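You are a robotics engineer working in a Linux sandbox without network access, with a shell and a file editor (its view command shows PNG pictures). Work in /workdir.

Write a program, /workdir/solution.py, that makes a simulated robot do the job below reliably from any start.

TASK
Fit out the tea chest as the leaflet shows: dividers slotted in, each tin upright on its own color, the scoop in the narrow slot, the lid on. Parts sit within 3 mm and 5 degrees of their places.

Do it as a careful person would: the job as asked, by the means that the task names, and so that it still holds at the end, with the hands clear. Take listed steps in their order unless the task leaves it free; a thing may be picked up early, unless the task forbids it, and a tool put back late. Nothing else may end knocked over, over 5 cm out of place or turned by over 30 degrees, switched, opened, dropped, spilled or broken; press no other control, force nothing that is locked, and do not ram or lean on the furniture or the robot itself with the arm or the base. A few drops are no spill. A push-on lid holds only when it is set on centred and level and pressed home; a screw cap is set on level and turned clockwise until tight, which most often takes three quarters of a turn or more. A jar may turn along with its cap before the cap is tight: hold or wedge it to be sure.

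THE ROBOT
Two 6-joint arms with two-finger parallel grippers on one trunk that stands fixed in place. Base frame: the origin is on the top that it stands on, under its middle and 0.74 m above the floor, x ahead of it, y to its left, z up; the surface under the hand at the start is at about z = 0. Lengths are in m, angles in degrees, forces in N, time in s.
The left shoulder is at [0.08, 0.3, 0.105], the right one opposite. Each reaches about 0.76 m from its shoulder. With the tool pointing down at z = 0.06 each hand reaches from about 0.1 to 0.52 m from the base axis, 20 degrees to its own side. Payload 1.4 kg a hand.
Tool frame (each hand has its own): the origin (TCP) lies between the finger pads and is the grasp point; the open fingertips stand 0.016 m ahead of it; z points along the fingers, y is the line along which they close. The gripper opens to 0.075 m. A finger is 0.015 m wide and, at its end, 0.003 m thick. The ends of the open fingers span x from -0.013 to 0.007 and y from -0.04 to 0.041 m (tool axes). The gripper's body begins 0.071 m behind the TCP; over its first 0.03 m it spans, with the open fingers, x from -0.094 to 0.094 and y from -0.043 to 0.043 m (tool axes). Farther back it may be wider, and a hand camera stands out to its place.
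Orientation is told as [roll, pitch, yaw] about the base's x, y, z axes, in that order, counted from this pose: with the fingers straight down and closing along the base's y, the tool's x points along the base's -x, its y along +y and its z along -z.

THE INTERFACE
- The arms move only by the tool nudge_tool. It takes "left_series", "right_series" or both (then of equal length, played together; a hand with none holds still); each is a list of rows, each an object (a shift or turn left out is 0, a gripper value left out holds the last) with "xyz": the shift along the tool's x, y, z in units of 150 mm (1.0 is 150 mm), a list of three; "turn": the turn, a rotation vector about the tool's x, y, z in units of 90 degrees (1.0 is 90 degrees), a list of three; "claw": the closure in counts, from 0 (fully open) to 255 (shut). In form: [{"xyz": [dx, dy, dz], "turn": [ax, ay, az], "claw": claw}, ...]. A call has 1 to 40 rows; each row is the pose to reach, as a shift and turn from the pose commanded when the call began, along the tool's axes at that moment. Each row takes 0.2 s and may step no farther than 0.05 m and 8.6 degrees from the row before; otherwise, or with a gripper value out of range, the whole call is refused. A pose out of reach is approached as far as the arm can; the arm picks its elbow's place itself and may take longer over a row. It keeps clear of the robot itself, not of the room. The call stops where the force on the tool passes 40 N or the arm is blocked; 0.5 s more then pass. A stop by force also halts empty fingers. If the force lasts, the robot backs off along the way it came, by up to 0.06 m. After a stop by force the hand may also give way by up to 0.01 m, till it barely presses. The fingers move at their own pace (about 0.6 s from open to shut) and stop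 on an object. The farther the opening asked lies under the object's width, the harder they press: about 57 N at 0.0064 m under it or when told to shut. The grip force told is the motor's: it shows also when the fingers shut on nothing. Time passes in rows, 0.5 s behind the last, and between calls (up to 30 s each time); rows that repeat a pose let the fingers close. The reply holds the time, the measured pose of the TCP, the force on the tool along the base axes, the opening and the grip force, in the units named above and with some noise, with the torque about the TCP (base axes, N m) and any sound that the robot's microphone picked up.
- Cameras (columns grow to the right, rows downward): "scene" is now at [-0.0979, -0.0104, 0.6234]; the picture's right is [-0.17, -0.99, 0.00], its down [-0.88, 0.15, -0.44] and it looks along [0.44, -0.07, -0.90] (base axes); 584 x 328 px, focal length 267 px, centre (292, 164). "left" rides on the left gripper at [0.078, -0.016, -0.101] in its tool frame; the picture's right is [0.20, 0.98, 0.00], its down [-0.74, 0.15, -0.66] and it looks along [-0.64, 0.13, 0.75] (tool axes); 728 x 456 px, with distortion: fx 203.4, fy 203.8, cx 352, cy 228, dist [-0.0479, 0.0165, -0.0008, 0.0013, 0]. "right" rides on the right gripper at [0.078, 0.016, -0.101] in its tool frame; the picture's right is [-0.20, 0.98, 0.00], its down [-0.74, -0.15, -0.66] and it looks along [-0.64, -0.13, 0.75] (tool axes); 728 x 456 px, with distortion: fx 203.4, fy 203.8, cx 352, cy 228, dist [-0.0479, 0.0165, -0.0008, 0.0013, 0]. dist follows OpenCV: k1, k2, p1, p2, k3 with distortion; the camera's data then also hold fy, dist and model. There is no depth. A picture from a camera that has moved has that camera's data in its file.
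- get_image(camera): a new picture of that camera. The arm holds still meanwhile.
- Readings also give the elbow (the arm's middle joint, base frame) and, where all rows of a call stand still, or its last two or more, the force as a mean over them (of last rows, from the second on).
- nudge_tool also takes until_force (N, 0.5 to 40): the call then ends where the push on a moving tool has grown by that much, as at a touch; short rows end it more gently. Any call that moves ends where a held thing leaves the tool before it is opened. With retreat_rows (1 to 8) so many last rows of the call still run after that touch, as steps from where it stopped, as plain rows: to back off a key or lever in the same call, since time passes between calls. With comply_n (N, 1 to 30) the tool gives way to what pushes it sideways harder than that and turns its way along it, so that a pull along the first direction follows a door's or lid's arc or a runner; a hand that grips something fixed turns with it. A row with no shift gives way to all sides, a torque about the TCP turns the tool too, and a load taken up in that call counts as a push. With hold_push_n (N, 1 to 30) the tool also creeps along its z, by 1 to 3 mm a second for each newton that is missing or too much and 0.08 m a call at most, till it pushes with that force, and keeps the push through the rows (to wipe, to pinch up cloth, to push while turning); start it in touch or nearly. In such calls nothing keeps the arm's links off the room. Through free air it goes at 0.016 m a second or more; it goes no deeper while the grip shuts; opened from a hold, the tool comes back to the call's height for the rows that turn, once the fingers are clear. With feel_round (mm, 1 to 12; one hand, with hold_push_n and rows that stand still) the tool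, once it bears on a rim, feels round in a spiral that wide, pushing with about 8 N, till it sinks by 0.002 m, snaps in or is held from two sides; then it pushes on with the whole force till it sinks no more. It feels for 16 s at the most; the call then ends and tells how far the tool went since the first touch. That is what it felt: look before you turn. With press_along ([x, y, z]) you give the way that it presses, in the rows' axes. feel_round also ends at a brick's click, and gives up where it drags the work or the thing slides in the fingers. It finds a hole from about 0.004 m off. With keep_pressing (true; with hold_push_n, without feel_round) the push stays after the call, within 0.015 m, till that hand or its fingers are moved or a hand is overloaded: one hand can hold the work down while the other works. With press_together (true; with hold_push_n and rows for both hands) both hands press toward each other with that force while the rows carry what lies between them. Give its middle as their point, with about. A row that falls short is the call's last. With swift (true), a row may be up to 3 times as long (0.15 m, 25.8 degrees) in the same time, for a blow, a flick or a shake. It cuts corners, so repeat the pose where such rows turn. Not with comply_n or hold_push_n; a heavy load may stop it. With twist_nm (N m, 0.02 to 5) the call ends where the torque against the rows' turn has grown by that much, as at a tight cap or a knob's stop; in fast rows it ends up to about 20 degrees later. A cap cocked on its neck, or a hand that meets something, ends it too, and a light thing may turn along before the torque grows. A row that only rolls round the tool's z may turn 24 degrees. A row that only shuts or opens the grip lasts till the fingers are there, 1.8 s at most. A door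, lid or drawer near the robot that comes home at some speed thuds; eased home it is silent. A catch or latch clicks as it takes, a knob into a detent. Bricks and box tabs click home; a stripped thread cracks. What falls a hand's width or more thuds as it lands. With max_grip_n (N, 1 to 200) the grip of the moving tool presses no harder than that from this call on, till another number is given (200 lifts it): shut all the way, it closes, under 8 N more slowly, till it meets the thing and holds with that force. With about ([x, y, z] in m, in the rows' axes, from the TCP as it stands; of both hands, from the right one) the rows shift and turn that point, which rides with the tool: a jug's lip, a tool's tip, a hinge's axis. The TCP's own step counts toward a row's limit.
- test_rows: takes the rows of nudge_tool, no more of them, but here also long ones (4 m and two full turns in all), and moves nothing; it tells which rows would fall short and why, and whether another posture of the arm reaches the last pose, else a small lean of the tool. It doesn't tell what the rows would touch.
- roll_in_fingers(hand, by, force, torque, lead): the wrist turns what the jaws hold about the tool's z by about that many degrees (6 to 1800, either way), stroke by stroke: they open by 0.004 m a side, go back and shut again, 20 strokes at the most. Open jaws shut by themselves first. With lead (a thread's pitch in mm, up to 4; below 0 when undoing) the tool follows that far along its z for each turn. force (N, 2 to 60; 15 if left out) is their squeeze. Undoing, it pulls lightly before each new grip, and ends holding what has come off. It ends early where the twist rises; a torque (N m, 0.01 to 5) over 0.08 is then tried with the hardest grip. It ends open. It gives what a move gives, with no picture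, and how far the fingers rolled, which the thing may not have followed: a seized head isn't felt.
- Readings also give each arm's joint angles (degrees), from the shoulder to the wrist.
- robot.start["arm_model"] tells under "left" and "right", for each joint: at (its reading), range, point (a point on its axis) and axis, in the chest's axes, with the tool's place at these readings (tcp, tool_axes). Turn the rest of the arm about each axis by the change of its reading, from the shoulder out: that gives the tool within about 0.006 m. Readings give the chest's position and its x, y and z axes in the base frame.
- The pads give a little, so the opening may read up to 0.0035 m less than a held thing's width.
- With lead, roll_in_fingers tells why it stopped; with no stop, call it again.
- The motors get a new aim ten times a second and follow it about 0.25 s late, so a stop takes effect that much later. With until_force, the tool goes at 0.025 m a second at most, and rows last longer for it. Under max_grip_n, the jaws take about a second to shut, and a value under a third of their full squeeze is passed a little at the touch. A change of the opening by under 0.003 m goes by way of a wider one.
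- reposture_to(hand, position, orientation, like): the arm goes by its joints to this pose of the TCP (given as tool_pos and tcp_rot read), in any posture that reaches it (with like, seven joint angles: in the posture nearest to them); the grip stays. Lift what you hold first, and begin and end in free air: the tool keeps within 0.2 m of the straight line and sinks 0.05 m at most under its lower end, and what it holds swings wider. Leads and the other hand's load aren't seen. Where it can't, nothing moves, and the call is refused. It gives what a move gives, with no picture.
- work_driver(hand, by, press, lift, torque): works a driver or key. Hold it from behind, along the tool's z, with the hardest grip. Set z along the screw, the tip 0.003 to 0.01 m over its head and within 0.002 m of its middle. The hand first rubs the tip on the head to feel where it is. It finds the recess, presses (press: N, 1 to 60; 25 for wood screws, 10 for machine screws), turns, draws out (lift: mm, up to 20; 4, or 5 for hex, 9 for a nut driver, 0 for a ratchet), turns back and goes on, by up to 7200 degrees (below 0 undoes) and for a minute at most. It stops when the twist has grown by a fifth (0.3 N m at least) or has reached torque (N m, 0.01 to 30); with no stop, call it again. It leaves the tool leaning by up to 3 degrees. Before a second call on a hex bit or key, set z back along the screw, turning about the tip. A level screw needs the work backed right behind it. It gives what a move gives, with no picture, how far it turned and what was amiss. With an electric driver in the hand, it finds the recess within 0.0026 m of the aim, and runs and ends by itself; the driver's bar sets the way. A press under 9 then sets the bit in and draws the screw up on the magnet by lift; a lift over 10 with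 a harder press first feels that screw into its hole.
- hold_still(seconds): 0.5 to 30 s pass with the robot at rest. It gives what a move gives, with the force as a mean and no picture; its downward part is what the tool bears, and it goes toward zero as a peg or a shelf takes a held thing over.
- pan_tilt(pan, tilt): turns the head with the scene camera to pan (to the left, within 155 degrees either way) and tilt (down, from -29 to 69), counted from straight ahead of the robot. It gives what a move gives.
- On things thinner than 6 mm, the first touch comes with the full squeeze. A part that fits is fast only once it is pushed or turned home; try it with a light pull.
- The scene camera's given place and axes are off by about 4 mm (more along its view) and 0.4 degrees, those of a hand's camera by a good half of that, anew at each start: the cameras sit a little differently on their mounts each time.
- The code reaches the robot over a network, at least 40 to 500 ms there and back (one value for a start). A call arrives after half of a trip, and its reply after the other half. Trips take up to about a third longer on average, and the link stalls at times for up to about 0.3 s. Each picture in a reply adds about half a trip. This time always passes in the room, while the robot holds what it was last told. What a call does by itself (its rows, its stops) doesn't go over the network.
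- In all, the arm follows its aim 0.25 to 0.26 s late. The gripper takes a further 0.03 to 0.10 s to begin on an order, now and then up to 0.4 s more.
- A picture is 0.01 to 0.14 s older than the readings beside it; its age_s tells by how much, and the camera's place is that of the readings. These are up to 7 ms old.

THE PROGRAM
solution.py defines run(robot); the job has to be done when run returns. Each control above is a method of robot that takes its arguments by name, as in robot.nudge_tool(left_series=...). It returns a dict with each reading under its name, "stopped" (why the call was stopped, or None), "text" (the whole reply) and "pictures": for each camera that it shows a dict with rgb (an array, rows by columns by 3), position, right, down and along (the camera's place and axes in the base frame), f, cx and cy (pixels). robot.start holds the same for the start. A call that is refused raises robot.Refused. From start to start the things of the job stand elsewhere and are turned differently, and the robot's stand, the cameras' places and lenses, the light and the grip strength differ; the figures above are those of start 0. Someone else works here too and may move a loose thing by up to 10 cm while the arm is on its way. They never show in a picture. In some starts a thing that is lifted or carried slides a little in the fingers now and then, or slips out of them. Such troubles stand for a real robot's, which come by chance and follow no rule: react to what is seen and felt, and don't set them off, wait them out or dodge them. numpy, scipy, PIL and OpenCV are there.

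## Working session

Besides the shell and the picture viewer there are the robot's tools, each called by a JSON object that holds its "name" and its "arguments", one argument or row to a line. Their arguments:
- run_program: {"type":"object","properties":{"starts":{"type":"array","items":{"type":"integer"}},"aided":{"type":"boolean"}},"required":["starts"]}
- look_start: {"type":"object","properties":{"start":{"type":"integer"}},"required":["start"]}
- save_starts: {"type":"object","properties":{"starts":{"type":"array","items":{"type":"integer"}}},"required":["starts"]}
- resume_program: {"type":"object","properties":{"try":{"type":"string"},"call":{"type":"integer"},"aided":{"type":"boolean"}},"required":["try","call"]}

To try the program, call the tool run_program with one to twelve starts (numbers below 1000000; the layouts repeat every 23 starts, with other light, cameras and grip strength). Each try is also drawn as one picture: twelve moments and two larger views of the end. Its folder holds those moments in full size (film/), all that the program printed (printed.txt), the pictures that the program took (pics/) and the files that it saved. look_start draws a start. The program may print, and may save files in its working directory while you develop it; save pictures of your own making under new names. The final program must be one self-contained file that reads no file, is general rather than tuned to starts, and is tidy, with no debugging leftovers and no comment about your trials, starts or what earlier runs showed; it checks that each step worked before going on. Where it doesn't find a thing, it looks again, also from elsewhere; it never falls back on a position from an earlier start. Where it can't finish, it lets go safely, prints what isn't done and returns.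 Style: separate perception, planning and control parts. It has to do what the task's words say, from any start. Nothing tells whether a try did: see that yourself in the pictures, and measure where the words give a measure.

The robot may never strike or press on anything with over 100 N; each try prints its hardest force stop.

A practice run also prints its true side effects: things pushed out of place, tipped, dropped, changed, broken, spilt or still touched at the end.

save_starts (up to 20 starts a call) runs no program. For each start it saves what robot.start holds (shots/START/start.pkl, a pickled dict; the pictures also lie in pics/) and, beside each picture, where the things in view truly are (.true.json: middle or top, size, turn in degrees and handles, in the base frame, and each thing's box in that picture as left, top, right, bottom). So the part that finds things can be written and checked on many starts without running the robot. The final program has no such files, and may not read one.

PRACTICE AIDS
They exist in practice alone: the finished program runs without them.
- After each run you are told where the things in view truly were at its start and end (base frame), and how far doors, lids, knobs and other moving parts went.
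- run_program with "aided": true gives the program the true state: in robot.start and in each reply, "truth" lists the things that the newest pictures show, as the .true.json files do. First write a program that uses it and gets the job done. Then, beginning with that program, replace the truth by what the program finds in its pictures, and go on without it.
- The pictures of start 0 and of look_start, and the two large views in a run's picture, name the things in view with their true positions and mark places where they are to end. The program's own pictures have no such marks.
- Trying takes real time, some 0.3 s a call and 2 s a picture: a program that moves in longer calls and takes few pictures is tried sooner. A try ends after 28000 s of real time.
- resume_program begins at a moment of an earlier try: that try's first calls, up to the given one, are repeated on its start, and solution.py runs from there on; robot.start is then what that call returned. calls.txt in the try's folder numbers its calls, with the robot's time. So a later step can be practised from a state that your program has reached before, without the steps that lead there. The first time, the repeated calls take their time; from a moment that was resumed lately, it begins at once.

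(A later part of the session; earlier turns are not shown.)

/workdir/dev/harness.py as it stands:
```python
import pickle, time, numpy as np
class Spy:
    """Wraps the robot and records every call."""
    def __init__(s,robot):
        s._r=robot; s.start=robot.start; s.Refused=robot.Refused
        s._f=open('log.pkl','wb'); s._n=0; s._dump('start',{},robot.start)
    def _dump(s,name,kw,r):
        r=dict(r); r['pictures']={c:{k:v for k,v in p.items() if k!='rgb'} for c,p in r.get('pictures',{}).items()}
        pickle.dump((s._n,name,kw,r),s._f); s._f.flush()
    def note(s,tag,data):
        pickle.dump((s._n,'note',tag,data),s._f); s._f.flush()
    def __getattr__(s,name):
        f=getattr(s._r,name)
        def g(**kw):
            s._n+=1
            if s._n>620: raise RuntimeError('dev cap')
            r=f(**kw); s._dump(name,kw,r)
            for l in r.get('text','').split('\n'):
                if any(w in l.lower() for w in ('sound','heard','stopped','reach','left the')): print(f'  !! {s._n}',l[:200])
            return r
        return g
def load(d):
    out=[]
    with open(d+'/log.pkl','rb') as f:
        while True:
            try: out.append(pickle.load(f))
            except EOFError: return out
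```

View /workdir/view/a.png

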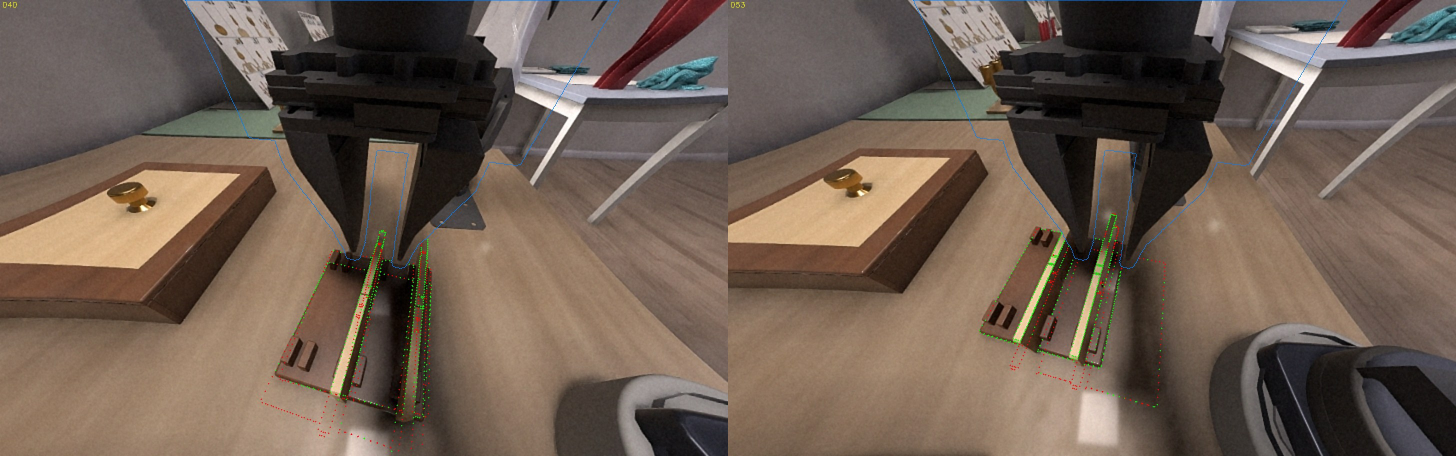

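```bash
cd /workdir; ls; wc -l src/*.py; cat solution.py; cat dev/sm.sh; cat dev/debug.py | head -120
```

```text
dev
pics
runs
shots
solution.py
src
start0
view
   108 src/0_head.py
   328 src/1_parts.py
   228 src/1b_things.py
   258 src/2_perception.py
   303 src/2b_eyes.py
   287 src/3_planning.py
   333 src/4_control.py
   304 src/5_job.py
  2149 total
import sys; sys.path.insert(0,'/workdir/dev')
import debug
def run(robot): debug.go(robot)
#!/bin/bash
# summary of runs: sm.sh 037
for d in /workdir/runs/$1*; do echo "--- $(basename $d)"; awk '/^==/{p=$2" "$3} /SETBACK|Stopped|Trace|Error|!!|While|MOVED|blind|touch|path merit/{print "   ",p,":",substr($0,1,110)} /PLACED/{s=$0; gsub(/[\[\]]/," ",s); split(s,a," "); o=o sprintf(" %.1f",sqrt(a[2]^2+a[3]^2))} /relay/{r++} /real time/{t=$3} END{print "   placed:",o,"| relays",r,"| real",t}' $d/trace.txt | uniq -c | head -${2:-14}; done
"""dev wrapper: runs the src program with logging and overlays"""
import lib, time, traceback, os, pickle
from lib import *
from harness import Spy
def go(robot, main=None):
    out0=sys.stdout; sys.stdout=open("trace.txt","w",buffering=1)
    spy=Spy(robot); os.makedirs('ov',exist_ok=True); t0=time.time()
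    pic0=Eyes.picture
    def picture(self,camera):
        p=self.robot.get_image(camera=camera)['pictures'][camera]; v=View(p); v.pic=p; v.cam=camera; v.name=f'{spy._n:03d}'; v.items=[]; return v
    Eyes.picture=picture
    last={}
    hv0=Eyes.hand_view
    def hand_view(self,arm):
        v=hv0(self,arm); rs=[o.robot for o in (self,*self.arms.values())]
        for o in (self,*self.arms.values()): o.robot=None
        ov,self.overview=self.overview,None
        pickle.dump((self,arm.side,{k:x for k,x in v.pic.items() if k!='rgb'}),open(f'ov/{v.name}.pkl','wb'))
        self.overview=ov
        for o in (self,*self.arms.values()): o.robot=spy
        return v
    Eyes.hand_view=hand_view
    def flush():
        v=last.pop('v',None)
        if v is not None and v.items:
            cv2.imwrite(f'ov/{v.name}.jpg',overlay(v,v.items,2,blocked=v.blocked),[1,88])
    def add(v,shape,T):
        if last.get('v') is not v: flush()
        last['v']=v; v.items.append((shape,T))
    m0=Eyes.measure
    def measure(self,view,thing,reach):
        f=m0(self,view,thing,reach); add(view,thing.shape,f.pose@np.eye(4)); view.items[-1]=(thing.shape,inverse(view.pose)@f.pose)
        d=inverse(thing.pose)@f.pose
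        print(f'    [{view.name}] {thing.name} r{reach} sup {f.support:.2f} n {f.points} d',(d[:3,3]*1000).round(1),np.degrees(turn_of(d)).round(1)); return f
    Eyes.measure=measure
    w0=Eyes.locate_within
    def locate_within(self,view,*a):
        if last.get('v') is not view: flush()
        last['v']=view; return w0(self,view,*a)
    Eyes.locate_within=locate_within
    h0=Eyes.locate_held
    def locate_held(self,arm,view,*a,**k):
        try: return h0(self,arm,view,*a,**k)
        finally: add(view,arm.part.shape,inverse(view.pose)@arm.tool@arm.held)
    Eyes.locate_held=locate_held
    ov0=overlay
    def flush():
        v=last.pop('v',None)
        if v is not None and v.items:
            cv2.imwrite(f'ov/{v.name}.jpg',ov0(v,[(s,v.pose@T) for s,T in v.items],2),[1,88])
    try: (main or lib.run)(spy)
    except Exception: traceback.print_exc(file=sys.stdout)
    flush(); print("real time",round(time.time()-t0)); sys.stdout=out0

def resumed(robot,run,n):
    """the job as it was when hand picture n was taken"""
    eyes,arm,v=replay(run,n)
    job=Job.__new__(Job); job.eyes=eyes; job.workplace=eyes.workplace; job.chest=eyes.workplace.chest; job.arms=eyes.arms
    for o in (eyes,*eyes.arms.values()): o.robot=robot
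    job.planner=Planner(job.workplace,{s:a.linkage for s,a in eyes.arms.items()},lambda p: eyes.overview is None or eyes.is_bare(p))
    robot.start={'pictures':{arm.name:v.pic for arm in eyes.arms.values()}}
    return job,arm
```

```bash
cd /workdir; cat src/5_job.py
```

```text
# ======================================================================================
# The job
# ======================================================================================

CARRY_HEIGHT = 0.085      # of a part's foot, when it comes over the chest
FITTINGS = {Divider: DividerFitting, Tin: Fitting, Scoop: Fitting, Lid: LidFitting}
LOOKOUTS = np.radians([[swing, shoulder, 80 - shoulder, 85, 0, 0]
                       for shoulder in (-10, 22) for swing in (70, 25, -20, -62)])


class Job:
    def __init__(self, robot):
        self.workplace = Workplace()
        self.chest = self.workplace.chest
        self.arms = {side: Arm(robot, side) for side in (1, -1)}
        self.eyes = Eyes(robot, self.arms, self.workplace)
        self.planner = Planner(self.workplace, {side: arm.linkage for side, arm in self.arms.items()},
                               self.eyes.is_bare)

    # ---- getting about

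    def travel(self, arm, joints, opening=None):
        self.park(self.arms[-arm.side])
        self.go(arm, joints, opening)

    def go(self, arm, joints, opening=None):
        if not arm.aim_known:
            arm.regain_aim()
        linkage, start, end = arm.linkage, arm.joints, joints
        lead, tail = [], []
        if start[0] * arm.side > 100 * DEG:
            start = linkage.aloft(end[0])
            lead = paced(linkage, [arm.joints, start], 0.012)
        if end[0] * arm.side > 100 * DEG:
            end = linkage.aloft(start[0])
            tail = paced(linkage, [end, joints], 0.012)
        path = self.planner.path(arm.side, start, end, max(arm.width, opening or 0), arm.load, arm.part)
        arm.follow([*lead, *path, *tail], opening)

    def park(self, arm):
        if np.abs(arm.joints - arm.linkage.parked).max() > 8 * DEG:
            self.go(arm, arm.linkage.parked)

    # ---- finding things

    def views(self):
        """Sets of pictures of the table: first the scene camera's, then one after another from the hands."""
        for arm in self.arms.values():
            self.park(arm)
        yield [self.eyes.scene_view(pan) for pan in (0, 25, -25)]
        for postures in (LOOKOUTS[:4], LOOKOUTS[4:]):
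            for arm in self.arms.values():
                for joints in postures * [arm.side, 1, 1, 1, 1, 1]:
                    if arm.part is None and self.planner.is_clear(arm.side, joints, arm.width):
                        self.travel(arm, joints)
                        view = self.eyes.hand_view(arm)
                        self.eyes.block_robot(view, arm)
                        yield [view]

    def find(self, things):
        """Looks for things from place after place, till it is sure of them all."""
        best = {thing: (0.7 * thing.sure, None) for thing in things}
        for number, views in enumerate(self.views()):
            if self.eyes.overview is None:
                self.eyes.find_leaflets(views[0])
            for thing in things:
                if thing.pose is None:
                    best[thing] = max(best[thing], *(self.eyes.best_sighting(view, thing) for view in views),
                                      key=lambda sighting: sighting[0])
                    if best[thing][0] > thing.sure:
                        thing.move_to(best[thing][1])
            if number == 0:
                self.eyes.keep_overview(views[0])
            print("  find", views[0].name, {t.name[:3]: round(best[t][0], 2) for t in things if t.pose is None or not number})  #DBG
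            if all(thing.pose is not None for thing in things):
                break
        for thing in things:
            thing.move_to(best[thing][1])
        if self.chest in things and self.chest.pose is not None:
            for arm in self.arms.values():
                arm.calibration.expect_chest(self.chest.pose, 0.012)

    def require(self, thing):
        if thing.pose is None:
            self.find([thing])
        if thing.pose is None:
            raise Setback(f"the {thing.name} can't be found")

    # ---- handling

    def look_at(self, arm, part):
        return self.eyes.locate_part(arm, self.eyes.hand_view(arm), part)

    def approach(self, arm, part, tool):
        """Comes over a part with open fingers, and measures it and its neighbours."""
        self.travel(arm, arm.linkage.posture(shifted(tool, part.rise * Z)), self.planner.opening(part))
        view = self.eyes.hand_view(arm)
        self.eyes.locate_part(arm, view, part)
        self.eyes.check_neighbours(view, self.workplace.holder(part))

    def pick(self, arm, part, grip):
        opening = self.planner.opening(part)
        for _ in range(3):
            arm.close_in(shifted(part.pose @ grip, 0.025 * Z))
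            self.look_at(arm, part)
            if stray(finger_points(opening)[:16], arm.tool, part.pose @ grip) < 0.15 * (opening - part.width) + 0.0005:
                break
        arm.glide(part.pose @ grip)
        arm.set_fingers(0)
        if not part.width - 0.004 < arm.width < part.width + 0.003:
            raise Setback(f"the fingers missed the {part.name}")
        try:
            seen = self.look_at(arm, part)[0]
            arm.held = inverse(arm.tool) @ seen
        except Lost:
            arm.held = inverse(grip)
        arm.part = part
        d = arm.held @ grip  #DBG
        print("  width", arm.width, "held vs plan", (d[:3, 3] * 1000).round(1), np.degrees(turn_of(d)).round(1), np.degrees(arm.joints).round())  #DBG
        contents = self.workplace.holder(part).contents
        try:
            arm.glide(shifted(arm.tool, part.rise * Z))
        finally:
            if not arm.is_empty:      # else it has sunk back to where it stood
                contents.pop(part, None)
                part.offset = upright()

    def let_go(self, arm, opening, rise):
        arm.part = None
        arm.set_fingers(opening)
        arm.glide(shifted(arm.tool, rise * Z))

    def set_down(self, arm, part, tool):
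        spot = stood_up(tool @ arm.held, 0)
        self.travel(arm, arm.linkage.posture(shifted(tool, part.rise * Z)))
        self.eyes.locate_held(arm, self.eyes.hand_view(arm))
        arm.close_in(shifted(spot @ inverse(arm.held), 0.02 * Z))
        arm.glide(shifted(spot @ inverse(arm.held), -0.003 * Z), stride=0.005, until_force=20)
        part.pose, part.measured, part.relay_cost = spot, spot, 2 * part.relay_cost
        self.let_go(arm, part.opening, part.rise)

    def viewpoint(self, arm, tool):
        """A posture near a pose over the chest, from which the camera sees the tins past the lid."""
        options = []
        for offset in np.vstack([circle(radius, 0, 12) for radius in (0.11, 0.14, 0.18)]):
            joints = arm.linkage.raised(arm.linkage.posture(shifted(tool, offset)), 0)
            if self.planner.is_clear(arm.side, joints, arm.width, arm.load, arm.part):
                share = self.eyes.in_sight(arm, arm.linkage.tool(joints), self.chest)
                options.append((min(share, 0.6) - 2 * np.linalg.norm(offset), joints))
        print("  viewpoints", sorted(round(o[0], 2) for o in options)[-3:], len(options))  #DBG
        if not options:
            raise BadGrip("there is no room to look at the chest")
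        return max(options, key=lambda option: option[0])[1]

    def check_chest(self, arm, above):
        """Looks past the lid whether the chest still stands where the empty hand measured it."""
        tops = self.chest.landmarks.edges[:, :3]
        if arm.survey is None or stray(tops, arm.surveyed_chest, self.chest.pose) > 0.014:
            raise BadGrip("the chest has to be measured anew")
        self.travel(arm, self.viewpoint(arm, arm.linkage.tool(above)))
        fit = self.eyes.by_landmarks(self.eyes.hand_view(arm), self.chest, self.chest.pose)
        print("  check", round(fit.support, 2), fit.points, round(stray(tops, fit.pose, self.chest.pose), 4))  #DBG
        if fit.support < 0.55 or stray(tops, fit.pose, self.chest.pose) > 0.02:
            raise BadGrip("the chest has moved")

    def seat(self, arm, part):
        """Sets a part into the chest, unless the chest turns out to have moved too far for that."""
        tool = self.planner.seat_options(arm.side, part, inverse(arm.held)[None])[0].tool
        seat, joints = inverse(self.chest.pose) @ tool @ arm.held, arm.linkage.posture(tool)
        above = arm.linkage.raised(joints, CARRY_HEIGHT - seat[2, 3])
        print("  seat", np.degrees(joints).round())  #DBG
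        if isinstance(part, Lid):
            self.check_chest(arm, above)
        self.travel(arm, above)
        fitting = FITTINGS[type(part)](arm, self.eyes, self.chest, seat)
        fitting.look()
        distance, angle = gap_between(fitting.goal(0), tool)
        if distance > 0.02 or angle > 10 * DEG:
            return False
        fitting.insert()
        self.chest.contents[part] = seat
        self.chest.move_to(self.chest.pose)
        self.let_go(arm, self.planner.opening(part), 0.05)
        if isinstance(part, Lid):
            self.go(arm, arm.survey[0] + arm.calibration.offsets)
        view = self.eyes.hand_view(arm)
        seen, chest = self.eyes.locate_part(arm, view, part)
        for other in self.chest.contents if not isinstance(part, Lid) else ():  #DBG
            self.eyes.locate_within(view, other, self.chest, chest) if isinstance(other, Tin) and other is not part else None  #DBG
        arm.survey = None
        return self.sits_well(part)

    def sits_well(self, part):
        print("  PLACED", (part.offset[:3, 3] * 1000).round(2), np.degrees(turn_of(part.offset)).round(2)) if part in self.chest.contents else None  #DBG
        return part in self.chest.contents and part.is_home()

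    def survey(self, arm, lid, grip):
        """Lets the empty hand measure the chest from where it will set the lid on."""
        cost, tool = self.planner.seat_options(arm.side, lid, grip[None])[0]
        self.arms[-arm.side].survey = arm.survey = None
        if np.isfinite(cost):
            self.travel(arm, arm.linkage.raised(arm.linkage.posture(tool), lid.rise), lid.opening)
            seen = self.eyes.locate(arm, self.eyes.hand_view(arm), self.chest)
            arm.survey = arm.reading, inverse(arm.tool) @ seen

    def fetch(self, part):
        """Takes a part, unless it has moved too far for the plan.  Tells whether it turns out to
        sit in its place already."""
        self.require(self.workplace.holder(part))
        leg = self.planner.next_leg(part)
        arm, before, grip = self.arms[leg.side], part.pose, inverse(part.pose) @ leg.start
        if isinstance(part, Lid) and part not in self.chest.contents:
            self.survey(arm, part, grip)
        self.approach(arm, part, leg.start)
        if self.sits_well(part):
            return True
        distance, angle = gap_between(before, part.pose)
        cost = self.planner.table_options(arm.side, part, part.pose, grip[None], (0,))[0].cost
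        if distance < 0.025 and angle < 15 * DEG and np.isfinite(cost):
            self.pick(arm, part, grip)
        return False

    def advance(self, part):
        """Takes the next step with a part, and tells whether it then sits in its place."""
        self.require(self.chest)
        arm = next((arm for arm in self.arms.values() if arm.part is part), None)
        if arm is None:
            return self.fetch(part)
        leg = self.planner.next_leg(part, arm.side, arm.held)
        if leg.end is None:
            return self.seat(arm, part)
        self.set_down(arm, part, leg.end)
        return False

    # ---- setbacks

    def forget(self, thing):
        """Gives up a thing's place.  For a part in the chest or the rest, theirs is doubted first."""
        holder = self.workplace.holder(thing)
        thing.refuted.append(thing.pose)
        if len(thing.refuted) < 3:
            holder.move_to(None)
        else:
            holder.contents.pop(thing, None)
            thing.move_to(None)

    def recover(self, unload):
        """Brings the hands up to a safe height, and if asked sets down what they hold."""
        for arm in self.arms.values():
            if arm.part is not None and arm.is_empty:
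                part, arm.part = arm.part, None
                if self.workplace.holder(part) is part:
                    part.pose = part.measured = stood_up(arm.tool @ arm.held, 0)
            if arm.tool[2, 3] < 0.12:
                if arm.part is None:
                    arm.set_fingers(min(arm.width + RELEASE, arm.OPEN))
                arm.rise(0.125 - arm.tool[2, 3])
            if unload and arm.part is not None:
                self.set_down(arm, arm.part, self.planner.resting_place(arm.side, arm.part, arm.held))

    def fit_in(self, part):
        setback = None
        for _ in range(20):
            try:
                if setback is not None:
                    self.recover(isinstance(setback, BadGrip))
                setback = None
                if self.advance(part):
                    return
            except Setback as error:
                setback = error
                print("  SETBACK", error)  #DBG
                if isinstance(error, Lost):
                    self.forget(error.thing)
        raise setback or Setback(f"the {part.name} doesn't sit in its place")

    def withdraw(self):
        """Sets down whatever the hands hold, and takes them clear of the table."""
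        for _ in range(3):
            try:
                self.recover(True)
                for arm in self.arms.values():
                    self.park(arm)
                return
            except Setback as error:
                print(f"While withdrawing, {error}.")

    def run(self):
        workplace = self.workplace
        to_do = list(workplace.parts)
        try:
            self.find([self.chest, workplace.lid, workplace.rest, *workplace.tins, workplace.scoop])
            while to_do:
                print("==", to_do[0].name)  #DBG
                self.fit_in(to_do[0])
                to_do.pop(0)
        except Setback as error:
            print(f"Stopped, as {error}. Not in place: {', '.join(part.name for part in to_do)}.")
        self.withdraw()


def run(robot):
    Job(robot).run()
```

```bash
cd /workdir; cat src/4_control.py
```

```text
# ======================================================================================
# Control
# ======================================================================================


class Setback(Exception):
    """A step didn't go as it should."""


class Lost(Setback):
    """A thing isn't where it was thought to be."""

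    def __init__(self, thing):
        super().__init__(f"the {thing.name} isn't where it was")
        self.thing = thing


class BadGrip(Setback):
    """The part in the hand had better be taken anew."""


class Arm:
    """Moves one arm.  Its aim runs ahead of its readings by a lag, which friction causes."""

    FRICTION = np.radians([0.1, 0.25, 0.2, 0.33, 0.42, 0.46])
    SLACK = np.radians([0.9, 1.2, 1.0, 1.6, 1.6, 2.2])
    STIFFNESS = np.array([80, 80, 80, 12, 10, 10])
    OPEN = 0.075

    def __init__(self, robot, side):
        self.robot, self.side, self.name = robot, side, "left" if side > 0 else "right"
        self.calibration = Calibration(side)
        self.nominal, self.linkage = self.calibration.nominal, self.calibration.linkage
        self.lag, self.heading = np.zeros(6), np.ones(6)
        self.part = self.held = None      # what it holds, and that part's pose in the tool frame
        self.survey = None      # readings, and the chest's pose in the tool frame at them
        self.note(robot.start)
        self.aim, self.aim_known = self.reading, False

    @property
    def joints(self):
        return self.reading + self.calibration.offsets

    @property
    def intended(self):
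        """The pose that the present aim stands for."""
        return self.linkage.tool(self.aim + self.calibration.offsets - self.lag)

    @property
    def tool(self):
        return self.linkage.tool(self.joints)

    @property
    def surveyed_chest(self):
        """Near the posture of the survey, this is exact with respect to the hand."""
        reading, in_tool = self.survey
        return self.linkage.tool(reading + self.calibration.offsets) @ in_tool

    @property
    def load(self):
        """Points on what it holds, in the tool frame."""
        return None if self.part is None else self.part.outline(self.held)

    @property
    def is_empty(self):
        return self.part is None or self.width < self.part.width - 0.004

    def note(self, reply):
        rotation = Rotation.from_euler("xyz", reply[self.name + "_tcp_rot"], degrees=True).as_matrix()
        self.reading = self.nominal.posture(pose(rotation @ TOOL_DOWN, reply[self.name + "_tool_pos"]))
        self.width = reply[self.name + "_width"]

    def regain_aim(self):
        """Gives the arm an aim in absolute terms, from which its later steps count."""
        joints = self.nominal.raised(self.reading, 0.01)
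        tool = self.nominal.tool(joints)
        angles = Rotation.from_matrix(tool[:3, :3] @ TOOL_DOWN).as_euler("xyz", degrees=True)
        try:
            self.note(self.robot.reposture_to(hand=self.name, position=tool[:3, 3].tolist(),
                                              orientation=angles.tolist()))
            self.aim = joints
        except self.robot.Refused:
            self.aim = self.reading
        self.aim_known = True

    def send(self, aims, opening=None, **options):
        """Runs through aims for the joints, one a row."""
        for first in range(0, len(aims), 40):
            chunk = np.clip(aims[first:first + 40], self.linkage.LOW + DEG, self.linkage.HIGH - DEG)
            steps = inverse(self.nominal.tool(self.aim)) @ self.nominal.tools(chunk)
            rows = [{"xyz": (step[:3, 3] / 0.15).tolist(), "turn": (turn_of(step) / (90 * DEG)).tolist()}
                    for step in steps]
            if opening is not None:
                rows[0]["claw"] = int(np.clip(round(255 * (1 - opening / self.OPEN)), 0, 255))
            try:
                reply = self.robot.nudge_tool(**{self.name + "_series": rows}, **options)
            except self.robot.Refused as refusal:
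                raise Setback(f"a move of the {self.name} arm was refused: {refusal}") from refusal
            self.note(reply)
            self.aim = chunk[-1]
            if reply["stopped"] or "out of reach" in reply["text"]:
                self.aim, self.aim_known = self.reading, "is now the measured" in reply["text"]
                self.lag = np.zeros(6)
                if "until_force" not in options or not reply["stopped"]:
                    raise Setback(f"the {self.name} arm was stopped: {reply['stopped'] or 'out of reach'}")
                print("   touch:", reply["stopped"])  #DBG
                break
        if self.part is not None and self.is_empty:
            raise Setback(f"the {self.part.name} slipped out")

    def aim_for(self, joints):
        return joints - self.calibration.offsets + self.lag

    def set_fingers(self, opening):
        self.send([self.aim] * 2, opening)

    def head(self, heading):
        """Shifts the lag of the joints that turn back, to help them over their friction."""
        self.lag = self.lag + (heading - self.heading) * self.FRICTION
        self.heading = heading

    def follow(self, path, opening=None):
        """Goes along postures in free air, and closes in on the last."""
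        self.lag = self.heading * self.FRICTION
        self.close_in(self.linkage.tool(path[-1]), path[1:-1], opening, 0.75)

    def close_in(self, goal, lead=(), opening=None, learning=0.4):
        """Comes down to a pose with each joint from the same side as before, so that friction
        and play leave the same error each time, and that error is allowed for."""
        joints = self.linkage.posture(goal)
        rise = self.linkage.raised(joints, 0.008) - joints
        self.head(np.where([0, 1, 1, 1, 0, 0] * rise > 0, -1, 1))
        aim, back = self.aim_for(joints), -self.heading * np.maximum(np.abs(rise), self.SLACK)
        rows = paced(self.linkage, [self.aim, *[self.aim_for(row) + back for row in lead], aim + back],
                     0.03 if self.part else 0.042)[1:]
        self.send([*rows, *[aim + share * back for share in (1, 0.5, 0.2, 0, 0, 0)]], opening)
        self.lag = self.lag + learning * (self.aim - self.reading - self.lag)

    def glide(self, *goals, stride=0.008, **options):
        """Goes straight from pose to pose."""
        aims = []
        for start, goal in zip((self.intended, *goals), goals):
            line = np.array([blend(start, goal, share) for share in np.linspace(0, 1, 9)])
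            joints = paced(self.linkage, self.linkage.postures(line), stride)
            for before, after in zip(joints, joints[1:]):
                self.head(np.where(np.abs(after - before) > 0.04 * DEG, np.sign(after - before), self.heading))
                aims.append(self.aim_for(after))
        self.send(aims + aims[-1:], **options)

    def weave(self, goals, pushes, point):
        """Runs through poses that go to and fro, which frees the joints of their lag.  At each, a
        point of the tool also pushes with a force on whatever holds it back."""
        self.lag, self.heading = np.zeros(6), np.zeros(6)
        aims = []
        for joints, push in zip(self.linkage.postures(np.array(goals)), pushes):
            places = spread_over(self.linkage.tools(joints + 1e-4 * np.eye(7, 6)), point[None])[:, 0]
            aims.append(self.aim_for(joints) + (places[:6] - places[6]) @ push / 1e-4 / self.STIFFNESS)
        self.send(aims)

    def rise(self, height):
        """Goes straight up, as far as the wrist lets it."""
        self.glide(self.linkage.tool(self.linkage.raised(self.joints, height)))


class Fitting:
    """Steers the part in a hand into its seat, by that hand's camera.  Heights count from the seat."""

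    HOVER = 0.0012

    def __init__(self, arm, eyes, chest, seat):
        self.arm, self.eyes, self.chest, self.seat, self.part = arm, eyes, chest, seat, arm.part
        self.seen = chest.pose
        outline = self.part.outline(upright())
        self.foot = outline[outline[:, 2] < 0.001]

    def check_grip(self):
        view = self.eyes.hand_view(self.arm)
        if not self.eyes.locate_held(self.arm, view):
            raise BadGrip(f"the {self.part.name} can't be seen in the fingers")
        return view

    def look(self):
        self.seen = self.eyes.locate(self.arm, self.check_grip(), self.chest)

    def glance(self):
        """Looks while the part is in the chest.  What is hidden then is taken to be as it was."""
        view = self.eyes.hand_view(self.arm)
        self.eyes.locate_held(self.arm, view)
        try:
            self.seen = self.eyes.locate(self.arm, view, self.chest, (0, 0.01))
        except Lost:
            self.seen = self.chest.pose
            print("   blind")  #DBG

    def report(self, tag, height):  #DBG
        e = inverse(self.seen @ shifted(self.seat, height * Z)) @ self.arm.tool @ self.arm.held  #DBG
        print("  ", tag, (e[:3, 3] * 1000).round(2), np.degrees(turn_of(e)).round(2), "top", round((self.errors()[:, 2].max() - height) * 1000, 1), "chest", (self.chest.pose[:2, 3] * 1000).round(1), round(yaw_of(self.chest.pose) / DEG, 1))  #DBG

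    def goal(self, height):
        return self.seen @ shifted(self.seat, height * Z) @ inverse(self.arm.held)

    def offset(self):
        """The part's pose, counted from its seat."""
        return inverse(self.seen @ self.seat) @ self.arm.tool @ self.arm.held

    def errors(self):
        """How far the points of the part's foot are from their places, along the part's axes."""
        return carry(self.offset(), self.foot) - self.foot

    def has_sunk(self, height):
        self.glance()
        self.report("sink %.0f" % (height * 1000), height)  #DBG
        return self.errors()[:, 2].max() < height + 0.004

    def line_up(self, goal):
        """Comes to a pose over the mouth; goal gives that pose by what was seen last."""
        for _ in range(5):
            self.arm.close_in(goal())
            self.look()
            self.report("line", self.part.depth + 0.006)  #DBG
            if stray(carry(self.arm.held, self.foot), self.arm.tool, goal()) < self.part.play:
                break

    def enter(self):
        self.line_up(lambda: self.goal(self.part.depth + 0.006))
        return self.sink(self.part.depth - 0.008, 0.002)

    def sink(self, height, stride=0.004):
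        self.arm.glide(self.goal(height), stride=stride, until_force=20)
        return self.has_sunk(height)

    def go_down(self):
        """Lowers the part to just above the floor, and shifts it to the middle of its seat.  It is let
        go there, as a last move down would take it off the middle again."""
        if not self.sink(self.HOVER):
            return False
        for _ in range(8):
            error = self.offset()[:3, 3] - self.HOVER * Z
            if np.linalg.norm(error[:2]) < 0.0012 and error[2] < 0.0012:
                break
            self.arm.glide(shifted(self.arm.intended, -0.7 * (self.seen @ self.seat)[:3, :3] @ error), stride=0.002)
            self.glance()
            self.report("centre", self.HOVER)  #DBG
        return True

    def lift_out(self):
        """Levels the part where it is, so that it can't jam, and draws it out."""
        self.arm.glide(self.goal(self.errors()[:, 2].max()), self.goal(self.part.depth + 0.016), stride=0.004)
        self.look()

    def insert(self):
        self.arm.close_in(self.goal(self.part.depth + 0.022))
        self.look()
        for _ in range(5):
            if self.enter() and self.go_down():
                return
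            self.lift_out()
        raise BadGrip(f"the {self.part.name} doesn't go in")


class DividerFitting(Fitting):
    """The joints stick and slip by more than the play of a groove, so the grooves have to guide.
    The end under the camera dips into the chest and feels along the wall for its groove.  While it
    stays pressed in there, the other end comes down and wags till it drops into its own."""

    DIP, BACK, PUSH = 0.0065, 0.007, 1.35

    def slanted(self, near, far, along=0.0, across=0.0, wag=0.0):
        """The tool's pose with the divider's ends at two heights over the rim."""
        half = self.part.half_length
        slant = pose(turn(np.arcsin((far - near) / (2 * half)) * Y), [half + along, across, self.part.depth + near])
        return (self.seen @ self.seat @ upright(yaw=wag / half) @ slant @ upright(-half)
                @ inverse(self.arm.held))

    def feel(self, stages, cycles, rows):
        """Weaves through stages: a share of the time, the first three arguments of slanted, the
        amplitudes of the other two, and the push toward the near end."""
        shares = np.linspace(0, 1, rows + 1)[1:]
        steps = np.column_stack([np.interp(shares, np.array(stages)[:, 0], column)
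                                 for column in np.array(stages).T[1:]])
        steps[:, 3:5] *= np.sin(2 * np.pi * cycles * shares)[:, None]
        self.arm.weave([self.slanted(*step[:5]) for step in steps], steps[:, 5:] * (self.seen @ self.seat)[:3, 0],
                       carry(self.arm.held, self.part.half_length * X))

    def enter(self):
        dip, back, push = self.DIP, self.BACK, self.PUSH
        self.line_up(lambda: self.slanted(0.006, 0.024, -back))
        self.feel([(0.0, 0.006, 0.024, -back, 0, 0, 0), (0.15, -dip, 0.012, -back, 0, 0, 0),
                   (0.35, -dip, 0.012, 0, 0.002, 0, 0.3 * push), (0.8, -dip, 0.012, 0, 0.009, 0, push),
                   (0.95, -dip, 0.012, 0, 0, 0, push)], 4, 40)
        self.glance()
        near = carry(self.offset(), self.part.half_length * X) - self.part.half_length * X
        print("   near end", (near * 1000).round(1), np.degrees(turn_of(self.offset())).round(1))  #DBG
        if near[0] < -0.0028 or near[2] > self.part.depth - 0.003:
            return False
        self.feel([(0.0, -dip, 0.012, 0, 0, 0, push), (0.15, -dip, 0.002, 0, 0, 0.001, push),
                   (0.75, -dip, -0.004, 0, 0, 0.0026, push), (0.95, -0.008, -0.008, 0, 0, 0, 0)], 4, 40)
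        return self.has_sunk(self.part.depth - 0.008)

    def go_down(self):
        if not (self.sink(0.012) and self.sink(0.002)):
            return False
        self.arm.glide(shifted(self.arm.intended, -(self.offset()[2, 3] + 0.001) * Z), stride=0.002)
        return True


class LidFitting(Fitting):
    """The lid hides the chest from the hand's camera, so it is set on by touch: one corner dips
    outside the chest's lip and is drawn against it, and then the lid is laid flat."""

    CORNER = np.array([1, 1, 0]) / np.sqrt(2)

    def look(self):
        self.check_grip()
        self.seen = self.arm.surveyed_chest

    def dipped(self, height, outward, tilt):
        dip = pose(turn(tilt * DEG * np.cross(Z, self.CORNER)), self.seat[:3, 3] + height * Z + outward * self.CORNER)
        return self.seen @ dip @ pose(self.seat[:3, :3]) @ inverse(self.arm.held)

    def insert(self):
        self.arm.close_in(self.goal(self.part.depth + 0.012))
        self.look()
        for _ in range(2):
            self.arm.close_in(self.dipped(0.02, 0.005, 3.3))
        self.look()
        self.report("hover", 0.02)  #DBG
        if self.offset()[2, 3] > 0.026:
            raise BadGrip("the lid doesn't go over the tins")
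        for stage in ((0.0095, 0.005, 3.3), (0.0095, -0.005, 3.3), (0.002, -0.005, 0), (-0.003, -0.002, 0)):
            self.arm.glide(self.dipped(*stage), stride=0.002)
            self.report("stage", 0)  #DBG
```

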